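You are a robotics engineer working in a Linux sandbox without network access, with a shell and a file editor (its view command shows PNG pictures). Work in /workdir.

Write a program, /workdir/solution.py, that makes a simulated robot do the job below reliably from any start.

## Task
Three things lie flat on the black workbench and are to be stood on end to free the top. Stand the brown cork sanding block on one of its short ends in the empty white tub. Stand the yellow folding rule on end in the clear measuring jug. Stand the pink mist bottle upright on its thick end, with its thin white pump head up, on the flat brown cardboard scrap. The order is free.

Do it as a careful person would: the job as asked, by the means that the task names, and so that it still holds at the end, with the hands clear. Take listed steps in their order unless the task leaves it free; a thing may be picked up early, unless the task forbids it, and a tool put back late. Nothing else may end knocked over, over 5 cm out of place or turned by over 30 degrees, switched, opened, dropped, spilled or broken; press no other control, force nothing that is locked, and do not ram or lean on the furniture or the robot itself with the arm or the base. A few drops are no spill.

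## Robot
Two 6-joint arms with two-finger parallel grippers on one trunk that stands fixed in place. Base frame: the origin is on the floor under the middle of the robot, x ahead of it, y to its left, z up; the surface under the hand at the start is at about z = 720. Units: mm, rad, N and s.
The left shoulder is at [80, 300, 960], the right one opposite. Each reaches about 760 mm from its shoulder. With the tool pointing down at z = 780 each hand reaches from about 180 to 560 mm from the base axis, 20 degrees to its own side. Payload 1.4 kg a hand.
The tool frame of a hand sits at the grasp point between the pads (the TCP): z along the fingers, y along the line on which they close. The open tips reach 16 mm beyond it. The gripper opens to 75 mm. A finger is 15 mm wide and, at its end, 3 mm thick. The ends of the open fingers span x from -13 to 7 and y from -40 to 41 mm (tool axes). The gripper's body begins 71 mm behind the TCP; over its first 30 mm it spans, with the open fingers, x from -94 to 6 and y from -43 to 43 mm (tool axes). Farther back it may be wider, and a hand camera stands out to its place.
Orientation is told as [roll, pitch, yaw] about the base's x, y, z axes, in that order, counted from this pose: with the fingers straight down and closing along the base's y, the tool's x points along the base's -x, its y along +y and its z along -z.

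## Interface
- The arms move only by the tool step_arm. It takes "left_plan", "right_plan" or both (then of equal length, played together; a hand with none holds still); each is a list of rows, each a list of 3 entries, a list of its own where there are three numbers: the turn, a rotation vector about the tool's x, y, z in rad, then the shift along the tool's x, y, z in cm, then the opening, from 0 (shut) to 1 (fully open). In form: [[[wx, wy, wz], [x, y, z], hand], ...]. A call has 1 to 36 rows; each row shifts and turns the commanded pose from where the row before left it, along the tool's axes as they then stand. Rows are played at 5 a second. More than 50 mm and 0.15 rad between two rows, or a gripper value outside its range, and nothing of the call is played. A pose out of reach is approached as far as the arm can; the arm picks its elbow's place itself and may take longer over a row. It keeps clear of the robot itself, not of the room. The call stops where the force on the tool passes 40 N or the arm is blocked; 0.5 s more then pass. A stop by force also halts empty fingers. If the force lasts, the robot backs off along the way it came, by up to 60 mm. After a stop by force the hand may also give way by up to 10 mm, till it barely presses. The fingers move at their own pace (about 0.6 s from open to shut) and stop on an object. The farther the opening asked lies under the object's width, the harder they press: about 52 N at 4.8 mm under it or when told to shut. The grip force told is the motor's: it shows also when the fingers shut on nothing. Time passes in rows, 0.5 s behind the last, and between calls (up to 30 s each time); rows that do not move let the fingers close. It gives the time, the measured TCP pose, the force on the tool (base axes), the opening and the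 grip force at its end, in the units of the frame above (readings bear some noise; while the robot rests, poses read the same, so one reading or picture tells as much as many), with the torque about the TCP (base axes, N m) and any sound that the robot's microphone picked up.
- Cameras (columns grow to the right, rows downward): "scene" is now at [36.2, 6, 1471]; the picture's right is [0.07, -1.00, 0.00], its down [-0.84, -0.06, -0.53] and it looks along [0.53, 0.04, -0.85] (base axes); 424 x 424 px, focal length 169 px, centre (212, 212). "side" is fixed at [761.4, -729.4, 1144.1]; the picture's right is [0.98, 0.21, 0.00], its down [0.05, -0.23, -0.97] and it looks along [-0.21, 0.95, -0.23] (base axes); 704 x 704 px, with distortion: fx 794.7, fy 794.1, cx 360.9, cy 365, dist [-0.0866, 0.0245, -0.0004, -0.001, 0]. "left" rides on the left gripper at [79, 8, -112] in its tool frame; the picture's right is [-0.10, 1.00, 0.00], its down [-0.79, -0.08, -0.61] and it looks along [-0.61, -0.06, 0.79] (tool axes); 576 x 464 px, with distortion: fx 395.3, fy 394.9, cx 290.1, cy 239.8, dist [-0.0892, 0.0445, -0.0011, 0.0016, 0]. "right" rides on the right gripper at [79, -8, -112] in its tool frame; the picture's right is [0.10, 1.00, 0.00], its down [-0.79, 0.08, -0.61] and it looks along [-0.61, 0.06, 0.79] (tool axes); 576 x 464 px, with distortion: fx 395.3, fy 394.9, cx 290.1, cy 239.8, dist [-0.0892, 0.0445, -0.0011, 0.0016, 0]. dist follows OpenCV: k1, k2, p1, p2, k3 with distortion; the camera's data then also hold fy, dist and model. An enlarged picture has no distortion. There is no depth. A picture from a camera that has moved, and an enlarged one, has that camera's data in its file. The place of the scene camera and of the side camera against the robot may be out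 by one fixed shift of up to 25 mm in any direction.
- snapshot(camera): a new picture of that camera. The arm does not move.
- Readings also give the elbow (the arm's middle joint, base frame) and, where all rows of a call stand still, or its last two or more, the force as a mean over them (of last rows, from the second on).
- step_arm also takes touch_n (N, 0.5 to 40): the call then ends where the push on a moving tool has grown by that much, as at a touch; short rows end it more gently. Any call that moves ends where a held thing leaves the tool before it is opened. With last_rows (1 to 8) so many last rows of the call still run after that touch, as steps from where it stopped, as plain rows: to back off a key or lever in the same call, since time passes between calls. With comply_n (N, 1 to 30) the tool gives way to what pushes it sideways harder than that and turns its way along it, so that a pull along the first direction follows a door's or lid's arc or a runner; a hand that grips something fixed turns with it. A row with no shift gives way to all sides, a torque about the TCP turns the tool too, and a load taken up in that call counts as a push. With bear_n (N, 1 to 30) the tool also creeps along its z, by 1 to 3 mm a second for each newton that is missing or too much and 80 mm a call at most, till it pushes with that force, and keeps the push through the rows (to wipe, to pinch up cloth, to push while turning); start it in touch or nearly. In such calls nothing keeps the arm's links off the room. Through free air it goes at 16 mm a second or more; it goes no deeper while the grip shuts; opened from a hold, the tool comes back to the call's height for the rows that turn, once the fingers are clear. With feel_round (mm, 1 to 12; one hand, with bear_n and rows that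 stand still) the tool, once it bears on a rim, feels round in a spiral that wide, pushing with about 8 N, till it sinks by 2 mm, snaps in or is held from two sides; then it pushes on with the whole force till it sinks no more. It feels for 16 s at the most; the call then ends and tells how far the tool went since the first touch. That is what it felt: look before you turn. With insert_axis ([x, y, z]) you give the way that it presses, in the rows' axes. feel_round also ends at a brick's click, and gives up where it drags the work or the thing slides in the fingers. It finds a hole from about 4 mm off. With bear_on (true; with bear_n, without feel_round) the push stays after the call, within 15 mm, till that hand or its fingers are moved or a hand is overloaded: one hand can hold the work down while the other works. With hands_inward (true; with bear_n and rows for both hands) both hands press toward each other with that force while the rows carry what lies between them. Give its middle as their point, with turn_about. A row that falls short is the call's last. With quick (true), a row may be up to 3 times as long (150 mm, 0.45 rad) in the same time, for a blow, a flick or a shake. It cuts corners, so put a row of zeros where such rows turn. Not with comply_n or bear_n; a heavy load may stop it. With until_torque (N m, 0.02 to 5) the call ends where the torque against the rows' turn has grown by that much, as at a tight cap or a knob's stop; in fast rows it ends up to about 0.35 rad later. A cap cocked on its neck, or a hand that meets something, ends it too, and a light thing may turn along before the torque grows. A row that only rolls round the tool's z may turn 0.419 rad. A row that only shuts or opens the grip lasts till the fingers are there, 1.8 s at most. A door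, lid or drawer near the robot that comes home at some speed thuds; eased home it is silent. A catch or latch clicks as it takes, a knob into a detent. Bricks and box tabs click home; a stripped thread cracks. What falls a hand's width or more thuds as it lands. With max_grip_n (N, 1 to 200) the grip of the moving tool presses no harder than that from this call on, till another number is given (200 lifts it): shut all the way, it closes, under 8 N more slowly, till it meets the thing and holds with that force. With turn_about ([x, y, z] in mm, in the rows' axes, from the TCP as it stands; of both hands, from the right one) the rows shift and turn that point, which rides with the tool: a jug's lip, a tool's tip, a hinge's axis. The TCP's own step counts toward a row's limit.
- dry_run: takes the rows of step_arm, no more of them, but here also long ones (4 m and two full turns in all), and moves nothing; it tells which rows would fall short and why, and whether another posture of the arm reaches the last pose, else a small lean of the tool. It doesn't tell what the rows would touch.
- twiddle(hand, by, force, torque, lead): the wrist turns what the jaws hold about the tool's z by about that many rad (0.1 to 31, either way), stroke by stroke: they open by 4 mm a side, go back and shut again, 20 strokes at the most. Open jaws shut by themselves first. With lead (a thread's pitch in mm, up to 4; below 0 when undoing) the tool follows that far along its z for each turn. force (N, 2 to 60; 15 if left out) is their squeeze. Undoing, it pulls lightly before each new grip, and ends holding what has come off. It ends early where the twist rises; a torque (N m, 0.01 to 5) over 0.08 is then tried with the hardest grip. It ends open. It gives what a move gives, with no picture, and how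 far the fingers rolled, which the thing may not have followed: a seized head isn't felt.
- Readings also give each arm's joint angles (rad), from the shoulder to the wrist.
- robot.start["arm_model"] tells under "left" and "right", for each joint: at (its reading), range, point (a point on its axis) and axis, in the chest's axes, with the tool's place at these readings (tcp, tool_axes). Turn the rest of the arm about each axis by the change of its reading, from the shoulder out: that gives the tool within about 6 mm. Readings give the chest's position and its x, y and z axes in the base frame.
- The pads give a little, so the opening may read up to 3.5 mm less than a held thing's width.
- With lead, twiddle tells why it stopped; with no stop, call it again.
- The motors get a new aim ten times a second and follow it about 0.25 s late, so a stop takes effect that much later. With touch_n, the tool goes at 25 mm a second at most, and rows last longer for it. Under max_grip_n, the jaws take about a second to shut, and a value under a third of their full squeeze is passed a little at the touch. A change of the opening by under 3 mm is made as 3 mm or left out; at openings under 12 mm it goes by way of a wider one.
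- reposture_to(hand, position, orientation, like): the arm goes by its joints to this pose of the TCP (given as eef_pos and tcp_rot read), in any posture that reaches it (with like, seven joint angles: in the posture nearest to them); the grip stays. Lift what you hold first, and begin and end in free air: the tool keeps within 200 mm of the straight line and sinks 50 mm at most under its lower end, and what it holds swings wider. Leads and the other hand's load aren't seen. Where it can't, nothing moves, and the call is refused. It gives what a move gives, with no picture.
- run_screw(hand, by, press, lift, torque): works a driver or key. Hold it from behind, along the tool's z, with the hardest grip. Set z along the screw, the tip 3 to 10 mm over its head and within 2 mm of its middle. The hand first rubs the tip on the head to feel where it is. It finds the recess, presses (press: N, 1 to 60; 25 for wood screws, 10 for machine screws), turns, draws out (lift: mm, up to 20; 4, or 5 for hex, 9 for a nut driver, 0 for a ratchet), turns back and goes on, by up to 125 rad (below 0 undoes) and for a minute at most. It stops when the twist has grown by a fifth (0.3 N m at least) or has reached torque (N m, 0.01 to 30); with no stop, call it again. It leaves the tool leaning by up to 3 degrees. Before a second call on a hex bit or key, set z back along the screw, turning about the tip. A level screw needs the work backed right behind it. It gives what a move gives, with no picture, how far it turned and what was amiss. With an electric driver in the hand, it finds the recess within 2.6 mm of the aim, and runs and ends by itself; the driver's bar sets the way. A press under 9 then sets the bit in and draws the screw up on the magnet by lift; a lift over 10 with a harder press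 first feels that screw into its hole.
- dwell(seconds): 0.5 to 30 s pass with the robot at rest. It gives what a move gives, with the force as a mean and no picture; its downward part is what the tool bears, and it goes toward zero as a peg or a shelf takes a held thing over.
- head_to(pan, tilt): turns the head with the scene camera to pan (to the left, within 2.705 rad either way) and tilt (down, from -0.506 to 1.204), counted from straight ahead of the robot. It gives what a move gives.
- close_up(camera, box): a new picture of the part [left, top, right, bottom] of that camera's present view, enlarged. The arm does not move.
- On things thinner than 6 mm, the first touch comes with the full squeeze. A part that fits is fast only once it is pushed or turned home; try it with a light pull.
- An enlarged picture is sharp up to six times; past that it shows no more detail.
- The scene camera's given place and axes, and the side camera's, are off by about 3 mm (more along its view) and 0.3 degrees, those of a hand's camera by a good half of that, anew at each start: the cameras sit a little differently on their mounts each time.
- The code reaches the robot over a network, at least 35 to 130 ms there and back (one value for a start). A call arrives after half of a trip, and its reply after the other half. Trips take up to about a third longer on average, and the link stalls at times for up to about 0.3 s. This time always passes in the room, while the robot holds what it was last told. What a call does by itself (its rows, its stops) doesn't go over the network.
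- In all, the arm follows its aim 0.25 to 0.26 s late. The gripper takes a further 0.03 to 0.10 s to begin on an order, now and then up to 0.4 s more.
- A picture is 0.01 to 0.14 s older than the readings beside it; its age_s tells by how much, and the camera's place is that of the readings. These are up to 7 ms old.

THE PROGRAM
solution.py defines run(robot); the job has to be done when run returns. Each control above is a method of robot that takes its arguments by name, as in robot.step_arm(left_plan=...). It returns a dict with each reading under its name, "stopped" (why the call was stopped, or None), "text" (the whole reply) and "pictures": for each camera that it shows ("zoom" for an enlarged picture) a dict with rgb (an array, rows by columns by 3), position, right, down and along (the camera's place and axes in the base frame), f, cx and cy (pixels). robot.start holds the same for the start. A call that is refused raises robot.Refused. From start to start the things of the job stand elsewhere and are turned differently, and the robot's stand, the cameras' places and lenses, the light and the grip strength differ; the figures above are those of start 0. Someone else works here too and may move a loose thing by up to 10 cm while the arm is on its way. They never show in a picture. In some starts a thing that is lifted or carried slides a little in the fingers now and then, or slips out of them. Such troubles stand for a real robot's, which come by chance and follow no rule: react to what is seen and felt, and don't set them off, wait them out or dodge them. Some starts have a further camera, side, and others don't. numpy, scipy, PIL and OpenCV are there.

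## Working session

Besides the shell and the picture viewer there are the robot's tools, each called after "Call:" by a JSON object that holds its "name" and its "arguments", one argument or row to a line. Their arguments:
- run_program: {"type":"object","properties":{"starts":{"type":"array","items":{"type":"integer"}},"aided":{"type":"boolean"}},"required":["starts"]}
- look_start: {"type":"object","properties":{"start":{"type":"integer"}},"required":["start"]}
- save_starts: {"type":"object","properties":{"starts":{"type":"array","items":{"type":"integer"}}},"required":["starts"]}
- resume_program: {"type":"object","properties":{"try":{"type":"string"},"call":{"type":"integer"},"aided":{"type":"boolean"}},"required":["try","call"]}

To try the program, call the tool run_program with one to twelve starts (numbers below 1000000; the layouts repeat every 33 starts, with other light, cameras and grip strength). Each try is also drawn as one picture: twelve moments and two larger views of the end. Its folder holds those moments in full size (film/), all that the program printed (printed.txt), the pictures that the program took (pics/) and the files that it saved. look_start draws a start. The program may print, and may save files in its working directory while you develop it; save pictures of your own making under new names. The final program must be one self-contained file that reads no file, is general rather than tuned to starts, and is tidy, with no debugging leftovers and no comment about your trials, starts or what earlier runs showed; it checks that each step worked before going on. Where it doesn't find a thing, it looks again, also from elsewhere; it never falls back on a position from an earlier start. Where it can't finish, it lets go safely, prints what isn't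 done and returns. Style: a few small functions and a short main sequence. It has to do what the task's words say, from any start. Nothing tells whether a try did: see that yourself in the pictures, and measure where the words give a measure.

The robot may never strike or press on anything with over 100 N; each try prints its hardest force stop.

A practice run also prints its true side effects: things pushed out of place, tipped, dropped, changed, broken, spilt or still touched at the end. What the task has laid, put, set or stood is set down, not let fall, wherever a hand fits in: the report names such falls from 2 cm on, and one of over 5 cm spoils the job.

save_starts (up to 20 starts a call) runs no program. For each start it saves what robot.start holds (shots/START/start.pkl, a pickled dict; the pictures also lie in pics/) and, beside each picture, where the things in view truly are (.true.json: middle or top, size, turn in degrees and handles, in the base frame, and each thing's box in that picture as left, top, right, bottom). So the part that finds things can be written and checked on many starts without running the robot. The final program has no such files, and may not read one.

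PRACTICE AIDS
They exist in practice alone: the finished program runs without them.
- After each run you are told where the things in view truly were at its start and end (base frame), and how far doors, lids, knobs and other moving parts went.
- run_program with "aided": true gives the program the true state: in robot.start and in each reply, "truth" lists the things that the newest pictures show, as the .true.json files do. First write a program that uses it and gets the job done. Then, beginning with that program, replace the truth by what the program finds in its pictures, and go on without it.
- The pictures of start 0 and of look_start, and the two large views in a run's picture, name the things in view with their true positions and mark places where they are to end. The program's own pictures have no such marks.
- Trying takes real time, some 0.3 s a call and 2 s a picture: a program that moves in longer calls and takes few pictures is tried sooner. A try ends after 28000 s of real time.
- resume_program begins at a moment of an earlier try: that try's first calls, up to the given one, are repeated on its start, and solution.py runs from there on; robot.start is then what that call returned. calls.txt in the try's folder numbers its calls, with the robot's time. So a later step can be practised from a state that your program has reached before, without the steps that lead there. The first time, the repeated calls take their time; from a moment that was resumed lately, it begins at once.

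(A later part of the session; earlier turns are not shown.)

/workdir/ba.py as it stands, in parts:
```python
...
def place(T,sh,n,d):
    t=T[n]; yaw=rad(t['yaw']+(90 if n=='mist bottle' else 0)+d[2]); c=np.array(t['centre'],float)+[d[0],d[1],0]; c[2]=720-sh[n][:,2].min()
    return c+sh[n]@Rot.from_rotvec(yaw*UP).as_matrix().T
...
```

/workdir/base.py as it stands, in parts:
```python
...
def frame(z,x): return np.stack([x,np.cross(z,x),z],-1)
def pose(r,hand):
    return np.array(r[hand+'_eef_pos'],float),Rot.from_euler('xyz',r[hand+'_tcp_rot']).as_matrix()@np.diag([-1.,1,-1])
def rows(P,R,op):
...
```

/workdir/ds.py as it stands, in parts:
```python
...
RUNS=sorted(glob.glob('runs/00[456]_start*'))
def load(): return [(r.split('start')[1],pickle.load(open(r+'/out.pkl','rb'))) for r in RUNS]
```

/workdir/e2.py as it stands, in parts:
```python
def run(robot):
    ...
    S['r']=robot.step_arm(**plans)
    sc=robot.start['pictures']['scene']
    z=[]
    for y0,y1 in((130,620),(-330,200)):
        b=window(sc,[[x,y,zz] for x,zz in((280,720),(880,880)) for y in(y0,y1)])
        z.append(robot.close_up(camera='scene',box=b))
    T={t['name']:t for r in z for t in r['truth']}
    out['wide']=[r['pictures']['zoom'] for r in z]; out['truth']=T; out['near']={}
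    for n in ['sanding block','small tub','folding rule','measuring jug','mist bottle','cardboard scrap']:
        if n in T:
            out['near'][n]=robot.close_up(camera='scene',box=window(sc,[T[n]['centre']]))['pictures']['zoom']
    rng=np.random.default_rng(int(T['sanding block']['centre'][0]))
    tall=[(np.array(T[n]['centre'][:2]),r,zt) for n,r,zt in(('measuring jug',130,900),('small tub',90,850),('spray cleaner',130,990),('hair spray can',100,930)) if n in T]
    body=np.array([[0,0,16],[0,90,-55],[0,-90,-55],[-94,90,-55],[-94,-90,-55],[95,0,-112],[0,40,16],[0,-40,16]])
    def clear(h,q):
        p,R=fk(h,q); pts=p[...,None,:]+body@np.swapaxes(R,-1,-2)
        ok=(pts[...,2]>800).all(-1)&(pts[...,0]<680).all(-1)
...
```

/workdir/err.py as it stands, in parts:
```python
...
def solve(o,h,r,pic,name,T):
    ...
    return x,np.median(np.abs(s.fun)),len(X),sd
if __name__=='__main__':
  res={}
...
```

View /workdir/m.png

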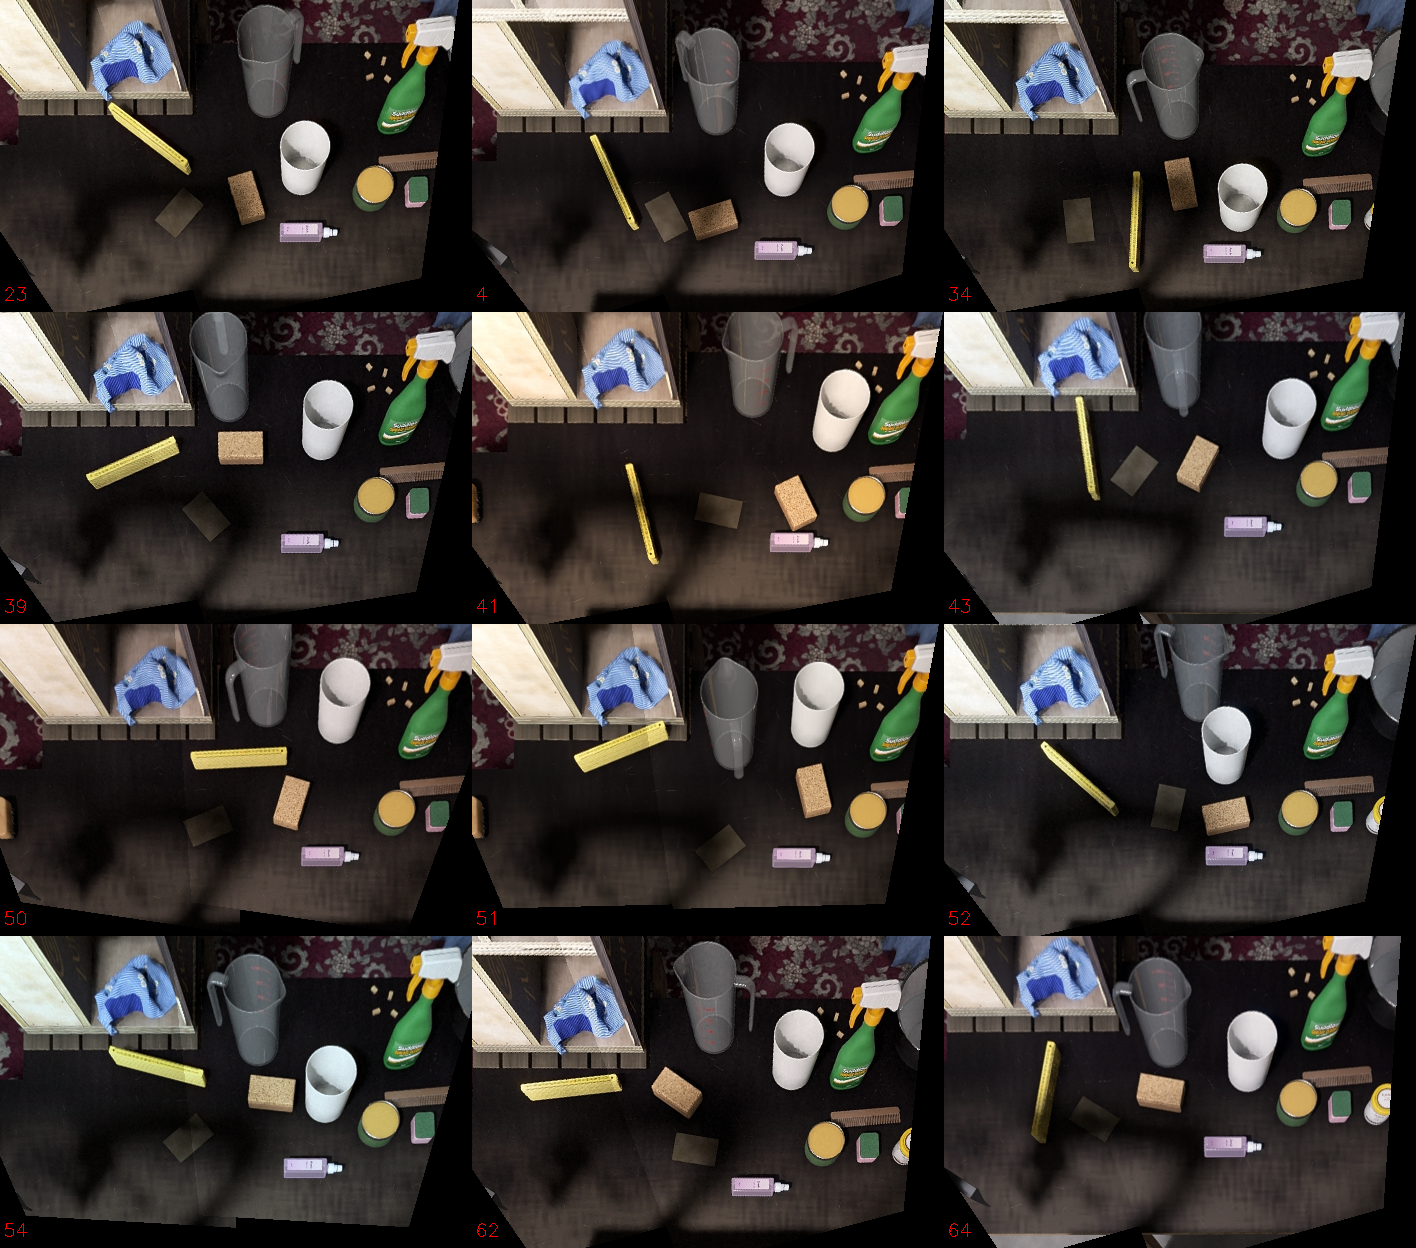

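```bash
cd /workdir; mkdir -p src; cat > src/a_geometry.py <<'E'
"""Stand the sanding block in the tub, the folding rule in the jug and the mist bottle on the cardboard.

The things are found by fitting their outlines to pictures.  The same fits calibrate the scene camera and
the arms' joint offsets.  A planner picks an arm and a grasp that allow both the pick and the quarter
turn; where there is none, the thing is first laid down again at a handier place.
Lengths are mm, angles rad, poses 4 x 4 matrices in the base frame.
"""
from collections import namedtuple

import cv2
import numpy as np
from scipy.ndimage import distance_transform_edt, map_coordinates
from scipy.spatial.transform import Rotation

rad = np.radians
X, Y, Z = 0, 1, 2
BENCH = 720.0
JOBS = {'block': 'tub', 'rule': 'jug', 'bottle': 'cardboard'}


class Setback(Exception):
    """A step did not work out."""


# ---------------------------------------------------------------- poses

def shift(x=0.0, y=0.0, z=0.0):
    pose = np.zeros(np.broadcast(x, y, z).shape + (4, 4)) + np.eye(4)
    pose[..., X, 3], pose[..., Y, 3], pose[..., Z, 3] = x, y, z
    return pose


def turn(axis, angle):
    pose = np.zeros(np.shape(angle) + (4, 4)) + np.eye(4)
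    i, j = (axis + 1) % 3, (axis + 2) % 3
    pose[..., i, i] = pose[..., j, j] = np.cos(angle)
    pose[..., j, i] = np.sin(angle)
    pose[..., i, j] = -pose[..., j, i]
    return pose


def nudge(six):
    """The pose with this shift and rotation vector."""
    pose = shift(*six[:3])
    pose[:3, :3] = cv2.Rodrigues(np.array(six[3:], float))[0]
    return pose


def difference(start, end):
    """Shift and rotation vector from one pose to another, in the axes of the first."""
    step = np.linalg.inv(start) @ end
    return np.r_[step[:3, 3], Rotation.from_matrix(step[:3, :3]).as_rotvec()]


def apply(pose, points):
    return points @ np.swapaxes(pose[..., :3, :3], -1, -2) + pose[..., None, :3, 3]


def product(*values):
    return [a.ravel() for a in np.meshgrid(*values, indexing='ij')]


# ---------------------------------------------------------------- the arms
# Joint values: base yaw, rise of the upper arm, elbow bend, wrist pitch, wrist yaw, roll.

SIDE = {'left': 1, 'right': -1}
UPPER_ARM, FOREARM, WRIST = 264.0, 252.2, 74.0
TCP = np.array([44.0, 0.0, 166.3])
LOWEST, HIGHEST = rad([-100, -20, 0, -74, -80, -118]), rad([100, 130, 150, 101, 80, 118])
FRICTION = rad([0.17, 0.68, 0.42, 0.27, 0.32, 0.28])
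FULL_OPENING, TIP = 75.0, 16.0

# The robot as balls (x, y, z, radius); a finger's y counts from its pad.
FINGER = np.array([[3, 2, 13, 3], [-2, 2, 13, 3], [4, 3, 0, 4], [-9, 4, 0, 5], [6, 4, -18, 5], [-19, 7, -16, 7],
                   [10, 7, -40, 8], [-36, 10, -38, 10], [10, 9, -62, 10], [-60, 14, -58, 14], [-84, 18, -66, 16]])
PALM = np.array([[x, y, -86, 18] for x in (-10, -78) for y in (-27, 27)])
MOTOR = np.array([[-44, 0, z, 32] for z in (-115, -150, -185)])
HAND_CAMERA = np.array([[15, 0, -114, 10], [50, 0, -114, 12], [93, 0, -114, 22]])
KNUCKLE = np.array([[0, 0, 0, 40], [WRIST, 0, 62, 40]])
LINK = np.array([[x, 0, 15, 45] for x in (-10, 60, 130, 200)])


def shoulder(hand):
    return np.array([60.0, 300.0 * SIDE[hand], 960.0])


def frames(hand, joints):
    """Poses of upper arm, forearm, wrist and tool."""
    yaw, rise, bend, pitch, swing, roll = np.moveaxis(joints, -1, 0)
    upper = shift(*shoulder(hand)) @ turn(Z, yaw) @ shift(20) @ turn(Y, -rise)
    fore = upper @ shift(UPPER_ARM) @ turn(Y, bend)
    wrist = fore @ shift(FOREARM) @ turn(Y, pitch)
    return upper, fore, wrist, wrist @ shift(WRIST) @ turn(Z, swing) @ turn(Y, np.pi / 2) @ turn(Z, roll) @ shift(*TCP)


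def tool_pose(hand, joints):
    return frames(hand, joints)[-1]


def solve_arm(hand, pose):
    """Joint values for a tool pose, and the reach that is left over."""
    centre = pose[..., :3, 3] - pose[..., :3, :3] @ TCP - shoulder(hand)
    yaw = np.arctan2(centre[..., Y], centre[..., X])
    local = turn(Z, -yaw) @ pose
    swing = np.arcsin(np.clip(local[..., Y, Z], -1, 1))
    pitch = np.arctan2(-local[..., Z, Z], local[..., X, Z])
    roll = np.arctan2(local[..., Y, X], local[..., Y, Y])
    out = np.hypot(centre[..., X], centre[..., Y]) - 20 - WRIST * np.cos(pitch)
    up = centre[..., Z] + WRIST * np.sin(pitch)
    span = np.hypot(out, up)
    bend = np.arccos(np.clip((span ** 2 - UPPER_ARM ** 2 - FOREARM ** 2) / (2 * UPPER_ARM * FOREARM), -1, 1))
    rise = np.arctan2(up, out) + np.arctan2(FOREARM * np.sin(bend), UPPER_ARM + FOREARM * np.cos(bend))
    return np.stack([yaw, rise, bend, pitch + rise - bend, swing, roll], -1), UPPER_ARM + FOREARM - span


def carried(pose, balls):
    centres = apply(pose, balls[:, :3])
    return np.concatenate([centres, np.broadcast_to(balls[:, 3:], centres.shape[:-1] + (1,))], -1)


def arm_parts(hand, joints, opening):
    """The balls of each part of an arm, the fingers first."""
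    upper, fore, wrist, tool = frames(hand, joints)
    finger = FINGER + [0, opening / 2, 0, 0]
    on_tool = [finger, finger * [1, -1, 1, 1], PALM, MOTOR, HAND_CAMERA + [0, 5 * SIDE[hand], 0, 0]]
    return [carried(tool, part) for part in on_tool] + [carried(wrist, KNUCKLE), carried(fore, LINK), carried(upper, LINK)]


E
cat > src/b_things.py <<'E'
# ---------------------------------------------------------------- the things
# A box's x runs along its length (the bottle's toward its thick end); a vessel's x points to its handle.

BOXES = {'block': (110, 62, 30), 'rule': (235, 17, 34), 'bottle': (104, 34, 34), 'cardboard': (110, 70, 4)}
CHAMFER = {'block': (1.5, 1.5, 1.5), 'rule': (4, 3, 0.1), 'bottle': (2, 2, 2), 'cardboard': (0.1, 0.1, 0.1)}
VESSELS = {'tub': (49.5, 55.0, 100.0), 'jug': (50.0, 59.5, 145.0)}  # radius at foot and rim, height
FLOOR = BENCH + 4  # the top of the cardboard and the vessels' bottoms
PUMP_HEAD = np.array([[-62, 0, 0, 12], [-82, 0, 0, 10]])
HANDLE = np.array([[72, 0, 58, 11], [90, 0, 52, 11], [92, 0, 25, 11], [92, 0, -2, 11], [90, 0, -24, 11]])
EXTRAS = {'bottle': PUMP_HEAD, 'jug': HANDLE}
NAMES = ('tub', 'block', 'rule', 'bottle', 'jug', 'cardboard')


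class Thing:
    """Its pose is anchor @ nudge(correction) @ rest; while it is held, the tool takes the anchor's place."""

    def __init__(self, name, rolled=False):
        self.name, self.holder, self.anchor, self.rest = name, None, np.eye(4), np.eye(4)
        if name in VESSELS:
            foot, rim, height = VESSELS[name]
            self.size = np.array([2 * rim, 2 * rim, height])
            angle, top = product(rad(np.arange(0, 360, 10)), [0, 1])
            radius = np.where(top, rim, foot)
            self.corners = np.stack([radius * np.cos(angle), radius * np.sin(angle), (top - 0.5) * height], -1)
        else:
            order = [X, Z, Y] if rolled else [X, Y, Z]
            self.size, cut = np.array(BOXES[name], float)[order], np.array(CHAMFER[name])[order]
            signs = np.stack(product([-1, 1], [-1, 1], [-1, 1]), -1)
            self.corners = np.vstack([signs * (self.size / 2 - cut * (1 - keep)) for keep in np.eye(3)])

    def balls(self):
        """Balls that fill a box-shaped thing."""
        radius = self.size.min() / 2
        spans = [np.linspace(radius - s / 2, s / 2 - radius, int(np.ceil(s / 35 + 0.7)) if s > 2 * radius else 1)
                 for s in self.size]
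        return np.vstack([np.stack(product(*spans, [radius + 1]), -1), EXTRAS.get(self.name, np.zeros((0, 4)))])

    def distance(self, points):
        """From points in the thing's own axes to its surface; a vessel is hollow."""
        if self.name in VESSELS:
            foot, rim, height = VESSELS[self.name]
            wall = foot + (rim - foot) * np.clip(points[..., Z] / height + 0.5, 0, 1) - 1
            gap = np.hypot(np.hypot(points[..., X], points[..., Y]) - wall, np.maximum(points[..., Z] - height / 2, 0)) - 1
        else:
            beyond = np.abs(points) - self.size / 2
            gap = np.linalg.norm(np.maximum(beyond, 0), axis=-1) + np.minimum(beyond.max(-1), 0)
        for ball in EXTRAS.get(self.name, ()):
            gap = np.minimum(gap, np.linalg.norm(points - ball[:3], axis=-1) - ball[3])
        return gap


# ---------------------------------------------------------------- pictures

def grey_gains(pixels):
    """Channel gains that turn the prevailing colour of these pixels grey."""
    pixels = pixels.reshape(-1, 3)
    pixels = pixels[(pixels.min(1) > 15) & (pixels.max(1) < 230)]
    if len(pixels) < 200:
        return np.ones(3)
    return 1 / np.median(pixels / pixels.mean(1, keepdims=True), axis=0)


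def sample(image, pixels):
    """Bilinear values of an image; NaN outside it."""
    return map_coordinates(image, np.moveaxis(pixels[..., ::-1] - 0.5, -1, 0), order=1, cval=np.nan)


def between(value, low, high, soft):
    return np.clip(np.minimum(value - low, high - value) / soft + 1, 0, 1)


class View:
    """One picture with its camera and the arms' readings."""

    def __init__(self, camera, picture, gains, joints, openings):
        self.camera, self.picture, self.joints, self.openings = camera, picture, joints, openings
        self.pose = shift(*picture['position'])
        self.pose[:3, :3] = np.array([picture['right'], picture['down'], picture['along']]).T
        self.rgb = cv2.GaussianBlur((picture['rgb'] * gains).astype(np.float32), (0, 0), 0.7)
        self.shape = self.rgb.shape[:2]
        r, g, b = np.moveaxis(cv2.GaussianBlur(self.rgb, (0, 0), 1.0), -1, 0)
        self.light = (r + g + b) / 3
        self.warm, self.green = (r - b) / (self.light + 15), (g - (r + b) / 2) / (self.light + 15)

    def project(self, pose, points):
        """Pixels of points, seen with the camera at this pose; NaN behind it."""
        local = (points - pose[:3, 3]) @ pose[:3, :3]
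        depth = np.where(local[..., Z] > 5, local[..., Z], np.nan)
        x, y = local[..., X] / depth, local[..., Y] / depth
        k1, k2, p1, p2, k3 = self.picture.get('dist', np.zeros(5))
        r2 = np.minimum(x * x + y * y, 1.5)
        gain = 1 + r2 * (k1 + r2 * (k2 + r2 * k3))
        x, y = x * gain + 2 * p1 * x * y + p2 * (r2 + 2 * x * x), y * gain + p1 * (r2 + 2 * y * y) + 2 * p2 * x * y
        return np.stack([self.picture['f'] * x + self.picture['cx'],
                         self.picture.get('fy', self.picture['f']) * y + self.picture['cy']], -1)

    def cover(self, pose, parts, margin):
        """Mask of the pixels that these convex groups of balls take up."""
        mask = np.zeros(self.shape, np.uint8)
        ring = np.stack([np.cos(np.arange(8) * np.pi / 4), np.sin(np.arange(8) * np.pi / 4)], -1)
        for balls in parts:
            pixels, depth = self.project(pose, balls[:, :3]), (balls[:, :3] - pose[:3, 3]) @ pose[:3, Z]
            if np.isfinite(pixels).all():
                radii = (balls[:, 3] + margin) * self.picture['f'] / depth
                outline = (pixels[:, None] + radii[:, None, None] * ring).reshape(-1, 2)
                cv2.fillConvexPoly(mask, cv2.convexHull(np.clip(outline, -9999, 9999).astype(np.int32)), 1)
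        return mask.astype(np.float32)

    def tint(self, name):
        """An image in which the thing stands out from what lies around it by 0.2 or more."""
        warm, green, light = {'block': (1, -0.5, 0.12), 'rule': (0.5, 1, 0.05), 'bottle': (-0.3, -2, 0.3),
                              'cardboard': (0.6, 0.6, 0.45), 'tub': (-0.2, 0, 0.3), 'jug': (-0.3, 0.5, 0.45)}[name]
        return warm * self.warm + green * self.green + light * np.log(self.light + 8)

    def likeness(self, name):
        """How well each pixel's colour suits the thing, from 0 to 1."""
        warm, green, light = {'block': ((0.25, 0.8), (-0.06, 0.07), (45, 255)),
                              'rule': ((0.25, 1.1), (0.13, 0.45), (35, 255)),
                              'bottle': ((-0.2, 0.1), (-0.3, -0.05), (60, 255)),
                              'cardboard': ((0.07, 0.36), (0.0, 0.09), (10, 140)),
                              'tub': ((-0.15, 0.08), (-0.03, 0.05), (110, 270)),
                              'jug': ((-0.22, 0.05), (-0.07, 0.06), (45, 150))}[name]
        return (between(self.warm, *warm, 0.1) * between(self.green, *green, 0.04)
                * between(np.log(self.light + 1), *np.log(light), 0.4))


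def outline_samples(corners, pixels, spacing):
    """Points spread along the silhouette of a convex thing, and the outward directions in the picture."""
    hull = cv2.convexHull(pixels.astype(np.float32), returnPoints=False)[:, 0]
    following = np.roll(hull, -1)
    sides = pixels[following] - pixels[hull]
    lengths = np.linalg.norm(sides, axis=1)
    ends = np.cumsum(lengths)
    along = np.linspace(0, ends[-1], int(np.clip(ends[-1] / spacing, 20, 400)), endpoint=False) + 1e-3
    side = np.searchsorted(ends, along)
    left = ((ends[side] - along) / lengths[side])[:, None]
    normals = sides[side, ::-1] * [1, -1] / lengths[side, None]
    normals *= np.sign(((pixels[hull[side]] - pixels.mean(0)) * normals).sum(1, keepdims=True))
    return corners[hull[side]] * left + corners[following[side]] * (1 - left), normals


def find_edges(view, tint, pixels, normals, reach):
    """How far along each normal the thing ends in the picture; NaN where it shows no edge."""
    steps = np.arange(-reach - 4, reach + 4.1, 0.5)
    lines = (pixels[:, None, None] + steps[:, None, None] * normals[:, None, None]
             + np.array([-2, 0, 2])[:, None] * (normals[:, ::-1] * [1, -1])[:, None, None])
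    profile = sample(tint, lines).mean(-1)
    drop = np.nan_to_num(profile[:, :-8] - profile[:, 8:])
    rough = steps[4:-4][drop.argmax(1)]
    colour = np.stack([sample(view.rgb[..., c], lines).mean(-1) for c in range(3)], -1)
    change = np.nan_to_num(((colour[:, :-4] - colour[:, 4:]) ** 2).sum(-1))
    weight = change ** 2 * (np.abs(steps[2:-2] - rough[:, None] + 0.5) <= 2.5)
    return np.where(drop.max(1) > 0.05, weight @ steps[2:-2] / (weight.sum(1) + 1e-9), np.nan)


def search(view, camera, hidden, thing, area):
    """The (score, x, y, yaw) at which a thing lying within the area best explains the picture."""
    tint, like = view.tint(thing.name), view.likeness(thing.name)
    tint[hidden > 0] = like[hidden > 0] = np.nan
    length, width, height = thing.size
    x, y = product(np.arange(area[0], area[1], 5.0), np.arange(area[2], area[3], 5.0))
    promising = sample(cv2.blur(np.nan_to_num(like, nan=0.5), (5, 5)),
                       view.project(camera, np.stack([x, y, 0 * x + BENCH + height * 0.7], -1))) > 0.4
    places = shift(x, y, BENCH)[promising][::1 + promising.sum() // 6000]
    if thing.name in VESSELS:
        foot, rim, _ = VESSELS[thing.name]
        normals = turn(Z, rad(np.arange(0, 360, 12)))[:, :3, X]
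        low, high, yaws = normals * foot, normals * rim, [0.0]
    else:
        along, side = product(np.linspace(-0.42, 0.42, 2 + int(length / 30)), [-1, 1])
        across, end = product([-0.25, 0.25], [-1, 1])
        low = high = np.r_[np.c_[along, side / 2, 0 * side], np.c_[end / 2, across, 0 * end]] * thing.size
        normals = np.r_[np.c_[0 * side, side, 0 * side], np.c_[end, 0 * end, 0 * end]]
        yaws = np.linspace(0, np.pi, int(length / 5), endpoint=False)
    best = (0.0, 0.0, 0.0, 0.0)
    for yaw in yaws if len(places) else ():
        poses, outward = places @ turn(Z, yaw), apply(turn(Z, yaw), normals)
        facing = ((camera[:3, 3] - apply(poses, low)) * outward).sum(-1, keepdims=True) > 0
        edge = np.where(facing, apply(poses, low), apply(poses, high + [0, 0, height]))
        inner, outer = view.project(camera, edge - 5 * outward), view.project(camera, edge + 5 * outward)
        evidence = np.clip((sample(tint, inner) - sample(tint, outer)) / 0.2, 0, 1) * (0.3 + 0.7 * sample(like, inner))
        score = np.nansum(evidence, 1) / (0.7 * np.isfinite(evidence).sum(1) + 0.3 * len(normals))
        best = max(best, (score.max(), *places[score.argmax(), :2, 3], yaw))
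    return best


E
cat > src/c_belief.py <<'E'
# ---------------------------------------------------------------- estimation

SCENE_ERROR = np.r_[12, 12, 12, rad([0.3, 0.3, 0.3])]
JOINT_ERROR = rad([0.4, 1.3, 1.8, 2.2, 2.2, 3.0])
JOINT_PLAY = rad([0.35, 0.6, 0.8, 0.9, 0.7, 0.6])  # the part of the joints' error that changes with the posture
LYING = np.r_[12, 12, 0.3, rad([0.1, 0.1, 8])]
STANDING = np.r_[20, 20, 1, rad([10, 10, 30])]
IN_HAND = np.r_[2.5, 0.7, 2.5, rad([0.7, 3, 0.7])]


class Belief:
    """One Gaussian over six numbers for each name."""

    def __init__(self, names):
        self.slots = {name: np.arange(6 * i, 6 * i + 6) for i, name in enumerate(names)}
        self.mean, self.cov = np.zeros(6 * len(names)), np.eye(6 * len(names))

    def __getitem__(self, name):
        return self.mean[self.slots[name]]

    def forget(self, name, spread, keep=0.0):
        slot = self.slots[name]
        self.mean[slot] *= keep
        self.cov[slot] *= keep
        self.cov[:, slot] *= keep
        self.cov[slot, slot] += (1 - keep ** 2) * spread ** 2

    def loosen(self, name, spread):
        self.cov[self.slots[name], self.slots[name]] += spread ** 2

    def prior(self, names):
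        index = np.concatenate([self.slots[name] for name in names])
        return index, self.mean[index], self.cov[np.ix_(index, index)]

    def adopt(self, names, mean, cov):
        """Take over a better estimate for some names; the others follow as far as they are correlated."""
        index, old_mean, old_cov = self.prior(names)
        gain = np.linalg.solve(old_cov, self.cov[index]).T
        self.mean = self.mean + gain @ (mean - old_mean)
        cov = self.cov + gain @ (cov - old_cov) @ gain.T
        self.cov = (cov + cov.T) / 2


def refine(misses, start, mean, cov, noise, tolerance):
    """Robust least squares with a Gaussian prior; gives the estimate and its covariance."""
    information, probes = np.linalg.inv(cov), np.sqrt(np.diag(cov)) * 1e-3
    estimate = start
    for _ in range(2):
        miss = misses(estimate)
        slope = np.stack([(misses(estimate + step) - miss) / step.sum() for step in np.diag(probes)], 1)
        slope, miss = np.nan_to_num(slope), np.nan_to_num(miss, nan=1e3)
        step = np.zeros_like(estimate)
        for _ in range(4):
            weighted = slope.T / (1 + ((miss + slope @ step) / tolerance) ** 2) / noise ** 2
            total = weighted @ slope + information
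            step = -np.linalg.solve(total, weighted @ miss + information @ (estimate - mean))
        estimate = estimate + step
    return estimate, np.linalg.inv(total)


class Model:
    """What is known about the cameras, the arms and the things."""

    def __init__(self):
        self.belief = Belief(['scene', *SIDE, *(hand + ' play' for hand in SIDE), *NAMES])
        self.belief.forget('scene', SCENE_ERROR)
        for hand in SIDE:
            self.belief.forget(hand, JOINT_ERROR)
            self.belief.forget(hand + ' play', JOINT_PLAY)
        self.things, self.joints = {}, {}

    def offset(self, hand, state=None):
        """True joint values minus the readings."""
        state = state or self.belief
        return state[hand] + state[hand + ' play']

    def tool(self, hand, state=None):
        return tool_pose(hand, self.joints[hand] + self.offset(hand, state))

    def pose(self, name, state=None):
        thing = self.things[name]
        anchor = self.tool(thing.holder, state) if thing.holder else thing.anchor
        return anchor @ nudge((state or self.belief)[name]) @ thing.rest

    def camera(self, view, state=None):
        if view.camera == 'scene':
            return view.pose @ nudge((state or self.belief)['scene'])
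        joints = view.joints[view.camera]
        mount = np.linalg.solve(tool_pose(view.camera, joints), view.pose)
        return tool_pose(view.camera, joints + self.offset(view.camera, state)) @ mount

    def put(self, thing, anchor, rest, spread, holder=None):
        thing.anchor, thing.rest, thing.holder = anchor, rest, holder
        self.things[thing.name] = thing
        self.belief.forget(thing.name, spread)

    def hidden(self, view, ignore=()):
        """Mask of the pixels that show the robot or a known thing."""
        parts = []
        for hand in SIDE:
            own = arm_parts(hand, view.joints[hand] + self.offset(hand), view.openings[hand])
            parts += own[:4] if hand == view.camera else own
        for name, thing in self.things.items():
            if name not in ignore:
                parts.append(carried(self.pose(name), np.c_[thing.corners, np.zeros(len(thing.corners))]))
                parts += [carried(self.pose(name), EXTRAS[name])] if name in EXTRAS else []
        return view.cover(self.camera(view), parts, 5 if view.camera == 'scene' else 2)

    def fit(self, view, name, seen_at=None, ignore=(), above=0.0, reaches=(12, 8, 5, 3)):
        """Fit a thing's outline to a picture, and learn from the fit if it is good."""
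        thing, tint = self.things[name], view.tint(name)
        hidden = self.hidden(view, (name, *ignore))
        hands = {view.camera, thing.holder} & set(SIDE)
        names = [name, *hands, *(hand + ' play' for hand in hands)] + ['scene'] * (view.camera == 'scene')
        _, mean, cov = self.belief.prior(names)
        mean, cov = np.r_[mean, 0], np.pad(cov, (0, 1)) + np.diag(np.r_[0 * mean, 0.5])  # last: the edges' bias

        def state(values):
            return dict(zip(names, values[:-1].reshape(-1, 6)))

        def pixels(values, points):
            return view.project(self.camera(view, state(values)), apply(self.pose(name, state(values)), points))

        values = mean
        if seen_at is not None:
            wanted = view.project(self.camera(view), apply(seen_at, thing.corners))
            values, _ = refine(lambda v: (pixels(v, thing.corners) - wanted).ravel(), mean, mean, cov, 5, 100)
        for reach in reaches:
            corners = pixels(values, thing.corners)
            if not np.isfinite(corners).all():
                return False
            points, normals = outline_samples(thing.corners, corners, 5)
            at, count = pixels(values, points), len(points)
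            shown = (sample(hidden, at) == 0) & (sample(hidden, at + 4 * normals) == 0)
            shown &= apply(self.pose(name, state(values)), points)[:, Z] > above
            if shown.sum() < max(12, min(0.25 * count, 45)):
                return False
            found = find_edges(view, tint, at[shown], normals[shown], reach)
            good = np.isfinite(found)
            points, normals = points[shown][good], normals[shown][good]
            edges = at[shown][good] + found[good, None] * normals

            def misses(v):
                return ((pixels(v, points) - edges) * normals).sum(1) + v[-1]

            if good.sum() < 8:
                return False
            values, spread = refine(misses, values, mean, cov, np.sqrt(good.sum() / 15), reach / 3)
        self.quality = (np.abs(misses(values)) < 1.8).sum() / shown.sum()
        self.surprise = (values - mean) @ np.linalg.solve(cov, values - mean)
        if self.quality < 0.6 or self.surprise > 30:
            return False
        self.belief.adopt(names, values[:-1], spread[:-1, :-1])
        return True

    def face(self, view, name):
        """Turn the bottle or the jug in the model so that its head or handle lies where the picture shows it."""
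        thing, pose = self.things[name], self.pose(name)
        yaws = rad([0, 180] if name == 'bottle' else np.arange(0, 360, 6))
        light = np.log(cv2.GaussianBlur(view.rgb[..., 1], (0, 0), 1.5) + 15)

        def brightness(side):
            points = apply(pose @ turn(Z, yaws), EXTRAS[name][:, :3] + [0, side, 0])
            return np.nan_to_num(sample(light, view.project(self.camera(view), points)))

        contrast = brightness(0) - np.maximum(brightness(-17), brightness(17))
        thing.rest = thing.rest @ turn(Z, yaws[np.clip(contrast, -0.1, 0.6 if name == 'jug' else 3).sum(1).argmax()])


E
cat > t_find.py <<'E'
import sys,time,pickle,glob
exec(''.join(open(f).read() for f in sorted(glob.glob('src/[abc]_*.py'))))
np.set_printoptions(suppress=True,linewidth=200)
TN={'block':'sanding block','tub':'small tub','rule':'folding rule','jug':'measuring jug','bottle':'mist bottle','cardboard':'cardboard scrap'}
def rpose(r,h):
    T=shift(*r[h+'_eef_pos']); T[:3,:3]=Rotation.from_euler('xyz',r[h+'_tcp_rot']).as_matrix()@np.diag([-1.,1,-1]); return T
def true(T,n):
    t=T[TN[n]]; yaw=rad(t['yaw']+(90 if n=='bottle' else 0)); c=np.array(t['centre'][:2])+{'jug':-15,'bottle':2}.get(n,0)*np.array([np.cos(yaw),np.sin(yaw)]); return c,yaw
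def report(m,T):
    s=''
    for n in NAMES:
        if n in m.things:
            P=m.pose(n); c,yaw=true(T,n); k=360 if n in('jug','bottle') else 180
            s+=' %s %s %s'%(n[:3],(P[:2,3]-c).round(1),'' if n=='tub' else round((np.degrees(np.arctan2(P[1,0],P[0,0])-yaw)+k/2)%k-k/2,1))
    return s
def draw(m,v):
    im=v.picture['rgb'].copy()
    for n,t in m.things.items():
        uv=v.project(m.camera(v),apply(m.pose(n),t.corners))
        if np.isfinite(uv).all(): cv2.polylines(im,[cv2.convexHull(((uv-0.5)*16).astype(np.int32))],True,(0,255,0),1,cv2.LINE_AA,4)
    return im
if __name__=='__main__':
 ims=[]
 for run in sorted(glob.glob('runs/00[56]_start*')):
    o=pickle.load(open(run+'/out.pkl','rb')); T=o['truth']; m=Model(); t0=time.time()
    J={h:rad([55*SIDE[h],100,115,55,0,0]) for h in SIDE}; O={h:75 for h in SIDE}; m.joints=dict(J)
    g=grey_gains(np.array([p['rgb'][280:,100:330] for p in o['wide']]).astype(float))
    W=[View('scene',p,g,J,O) for p in o['wide']]; line=run[-7:]+' %s'%g.round(2)
    for n in NAMES:
        th=Thing(n); sc,x,y,yaw=max(search(v,m.camera(v),m.hidden(v),th,(230,900,-420,620)) for v in W)
        m.put(th,shift(x,y,BENCH),turn(Z,yaw)@shift(z=th.size[2]/2),LYING)
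        v=View('scene',o['near'][TN[n]],g,J,O); ok=m.fit(v,n,ignore=('cardboard','jug'))
        if n in EXTRAS: m.face(v,n)
        alt=max(search(v,m.camera(v),m.hidden(v),th,(230,900,-420,620)) for v in W)[0] if len(sys.argv)>1 else 0
        line+=' | %s %.2f/%.2f q%.2f%s'%(n[:3],sc,alt,m.quality,'' if ok else ' FAIL')
    print(line); print('    scene',report(m,T))
    line='    '
    for h in SIDE:
      for hh,name,r,pic in [w for w in o['views'] if w[0]==h][:3]:
        J=dict(J); J[h]=solve_arm(h,rpose(r,h))[0]; m.joints=dict(J); m.belief.forget(h+' play',JOINT_PLAY)
        v=View(h,pic,grey_gains(pic['rgb'][400:].astype(float)),J,O); n0=[k for k in TN if TN[k]==name][0]; th=m.things[n0]; P=m.pose(n0)
        sc,x,y,yaw=search(v,m.camera(v),m.hidden(v,NAMES),th,(P[0,3]-60,P[0,3]+60,P[1,3]-60,P[1,3]+60))
        if np.cos(yaw)*P[0,0]+np.sin(yaw)*P[1,0]<0: yaw+=np.pi
        ok=m.fit(v,n0,shift(x,y,P[2,3])@turn(Z,yaw),ignore=NAMES); line+=' %s:%s %.2f q%.2f s%.0f%s'%(h[0],n0[:3],sc,m.quality,m.surprise,'' if ok else ' FAIL')
        line+=' +'+''.join(n[0] for n in NAMES if n!=n0 and ok and m.fit(v,n))
        if not ok: ims.append(draw(m,v))
        J[h]=rad([55*SIDE[h],100,115,55,0,0])
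    print(line); print('    hand ',report(m,T),'%.0fs'%(time.time()-t0))
 if ims:
    while len(ims)%3: ims.append(0*ims[0])
    cv2.imwrite('m.png',np.vstack([np.hstack(ims[k:k+3]) for k in range(0,min(len(ims),6),3)])[:,:,::-1])
E
time python3 t_find.py alt
```

```text
start23 [0.87 1.02 1.16] | tub 0.46/0.29 q1.00 | blo 0.92/0.19 q0.99 | rul 0.95/0.44 q0.96 | bot 0.45/0.34 q0.54 FAIL | jug 0.88/0.40 q0.81 | car 0.94/0.41 q1.00
    scene  tub [-6.2  3.1]  blo [-6.9  3.1] 0.1 rul [-6.5  4.2] 0.3 bot [-10. -23.] 171.0 jug [-6.2  3.7] -4.2 car [-6.8  3.4] 0.4
     l:blo 1.00 q0.99 s3 +tb l:rul 0.92 q1.00 s1 +c l:bot 1.00 q0.99 s1 +tb r:blo 1.00 q1.00 s2 +rc r:bot 0.86 q0.92 s11 + r:blo 0.93 q0.99 s3 +rc
    hand   tub [3. 4.]  blo [1.9 4. ] 0.3 rul [1.2 5.8] 0.4 bot [3.1 2.3] -179.6 jug [2.9 5.4] -4.2 car [1.  4.4] 0.6 6s
_start4 [0.86 1.03 1.15] | tub 0.55/0.25 q1.00 | blo 0.98/0.23 q1.00 | rul 0.99/0.45 q0.82 | bot 0.72/0.28 q0.94 | jug 0.84/0.39 q0.87 | car 0.93/0.53 q1.00
    scene  tub [-4.  -2.9]  blo [-4.6 -2.3] -0.3 rul [-2.6 -2.6] 0.2 bot [-4.4 -2.1] -0.1 jug [-3.1 -3.2] -0.2 car [-2.6 -1.9] -0.5
     l:blo 0.97 q1.00 s2 +bc l:rul 0.73 q0.95 s2 +c l:bot 0.98 q0.99 s1 +t r:blo 0.96 q1.00 s4 +trbjc r:bot 0.91 q0.90 s0 +tbrc r:blo 1.00 q0.99 s0 +rbjc
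    hand   tub [-5.2 -2.4]  blo [-5.9 -1.8] -0.3 rul [-4.1 -1.2] 0.3 bot [-5.8 -2.1] -0.0 jug [-4.1 -2.2] 0.5 car [-4.4 -0.9] -0.3 6s
start34 [0.87 1.02 1.15] | tub 0.46/0.25 q1.00 | blo 0.86/0.20 q1.00 | rul 0.94/0.44 q0.99 | bot 0.71/0.31 q0.95 | jug 0.89/0.37 q0.86 | car 0.91/0.55 q1.00
    scene  tub [-2.3  3.6]  blo [-1.5  4. ] -0.4 rul [-1.3  4.3] -0.5 bot [-2.7  4.3] -0.3 jug [-0.   3.6] -3.3 car [0.2 5.8] 0.1
     l:blo 1.00 q1.00 s1 +tbj l:rul 0.83 q1.00 s0 +bb l:bot 0.99 q0.95 s0 +tb r:blo 0.79 q0.95 s3 +rj r:bot 0.98 q0.94 s1 + r:blo 0.97 q1.00 s1 +rbj
    hand   tub [ 2.8 -3.1]  blo [ 3.3 -2.5] -0.3 rul [ 3.3 -2.7] -0.4 bot [ 2.6 -3. ] -0.2 jug [ 3.4 -2.6] -3.0 car [ 4.  -1.2] 0.3 6s
start39 [0.9  1.02 1.1 ] | tub 0.67/0.31 q0.99 | blo 0.70/0.23 q1.00 | rul 1.00/0.41 q0.99 | bot 0.83/0.34 q0.95 | jug 0.99/0.40 q1.00 | car 0.99/0.51 q1.00
    scene  tub [-4.9  1.2]  blo [-6.5  1.8] 0.5 rul [-6.4  1.5] -0.1 bot [-5.6  0.8] 0.1 jug [-5.1  1.9] 1.6 car [-5.2  2.1] 0.4
     l:blo 0.95 q1.00 s1 +tjc l:rul 0.92 q0.93 s1 + l:bot 0.45 q0.61 s3 +tbc r:blo 0.41 q0.49 s2 FAIL + r:bot 0.90 q0.93 s1 + r:blo 0.84 q0.97 s1 +rj
    hand   tub [-5.9 -3.2]  blo [-6.7 -2.3] 0.3 rul [-6.8 -2.2] -0.2 bot [-6.6 -4.5] 0.0 jug [-4.9 -2.2] -1.9 car [-5.9 -2.6] 0.4 6sTraceback (most recent call last):
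  File "/workdir/t_find.py", line 35, in <module>
    line+=' | %s %.2f/%.2f q%.2f%s'%(n[:3],sc,alt,m.quality,'' if ok else ' FAIL')
                                                  ^^^^^^^^^
AttributeError: 'Model' object has no attribute 'quality'

real	0m24.198s
user	0m23.916s
sys	0m0.238s
```

```bash
cd /workdir; ls; ls src runs
```

```text
ba.py
ba_005_start23.pkl
ba_005_start4.pkl
base.py
ds.py
e1.py
e2.py
err.pkl
err.py
fit0.py
fr.py
grip.py
kin.py
layouts.png
m.png
pics
plot.py
reach.py
runs
shots
solution.py
src
start0
t_find.py
tab.py
runs:
003_start0
004_start0
005_start23
005_start4
006_start34
006_start39
006_start41
006_start43
006_start50
006_start51
006_start52
006_start54
006_start62
006_start64

src:
a_geometry.py
b_things.py
c_belief.py
```

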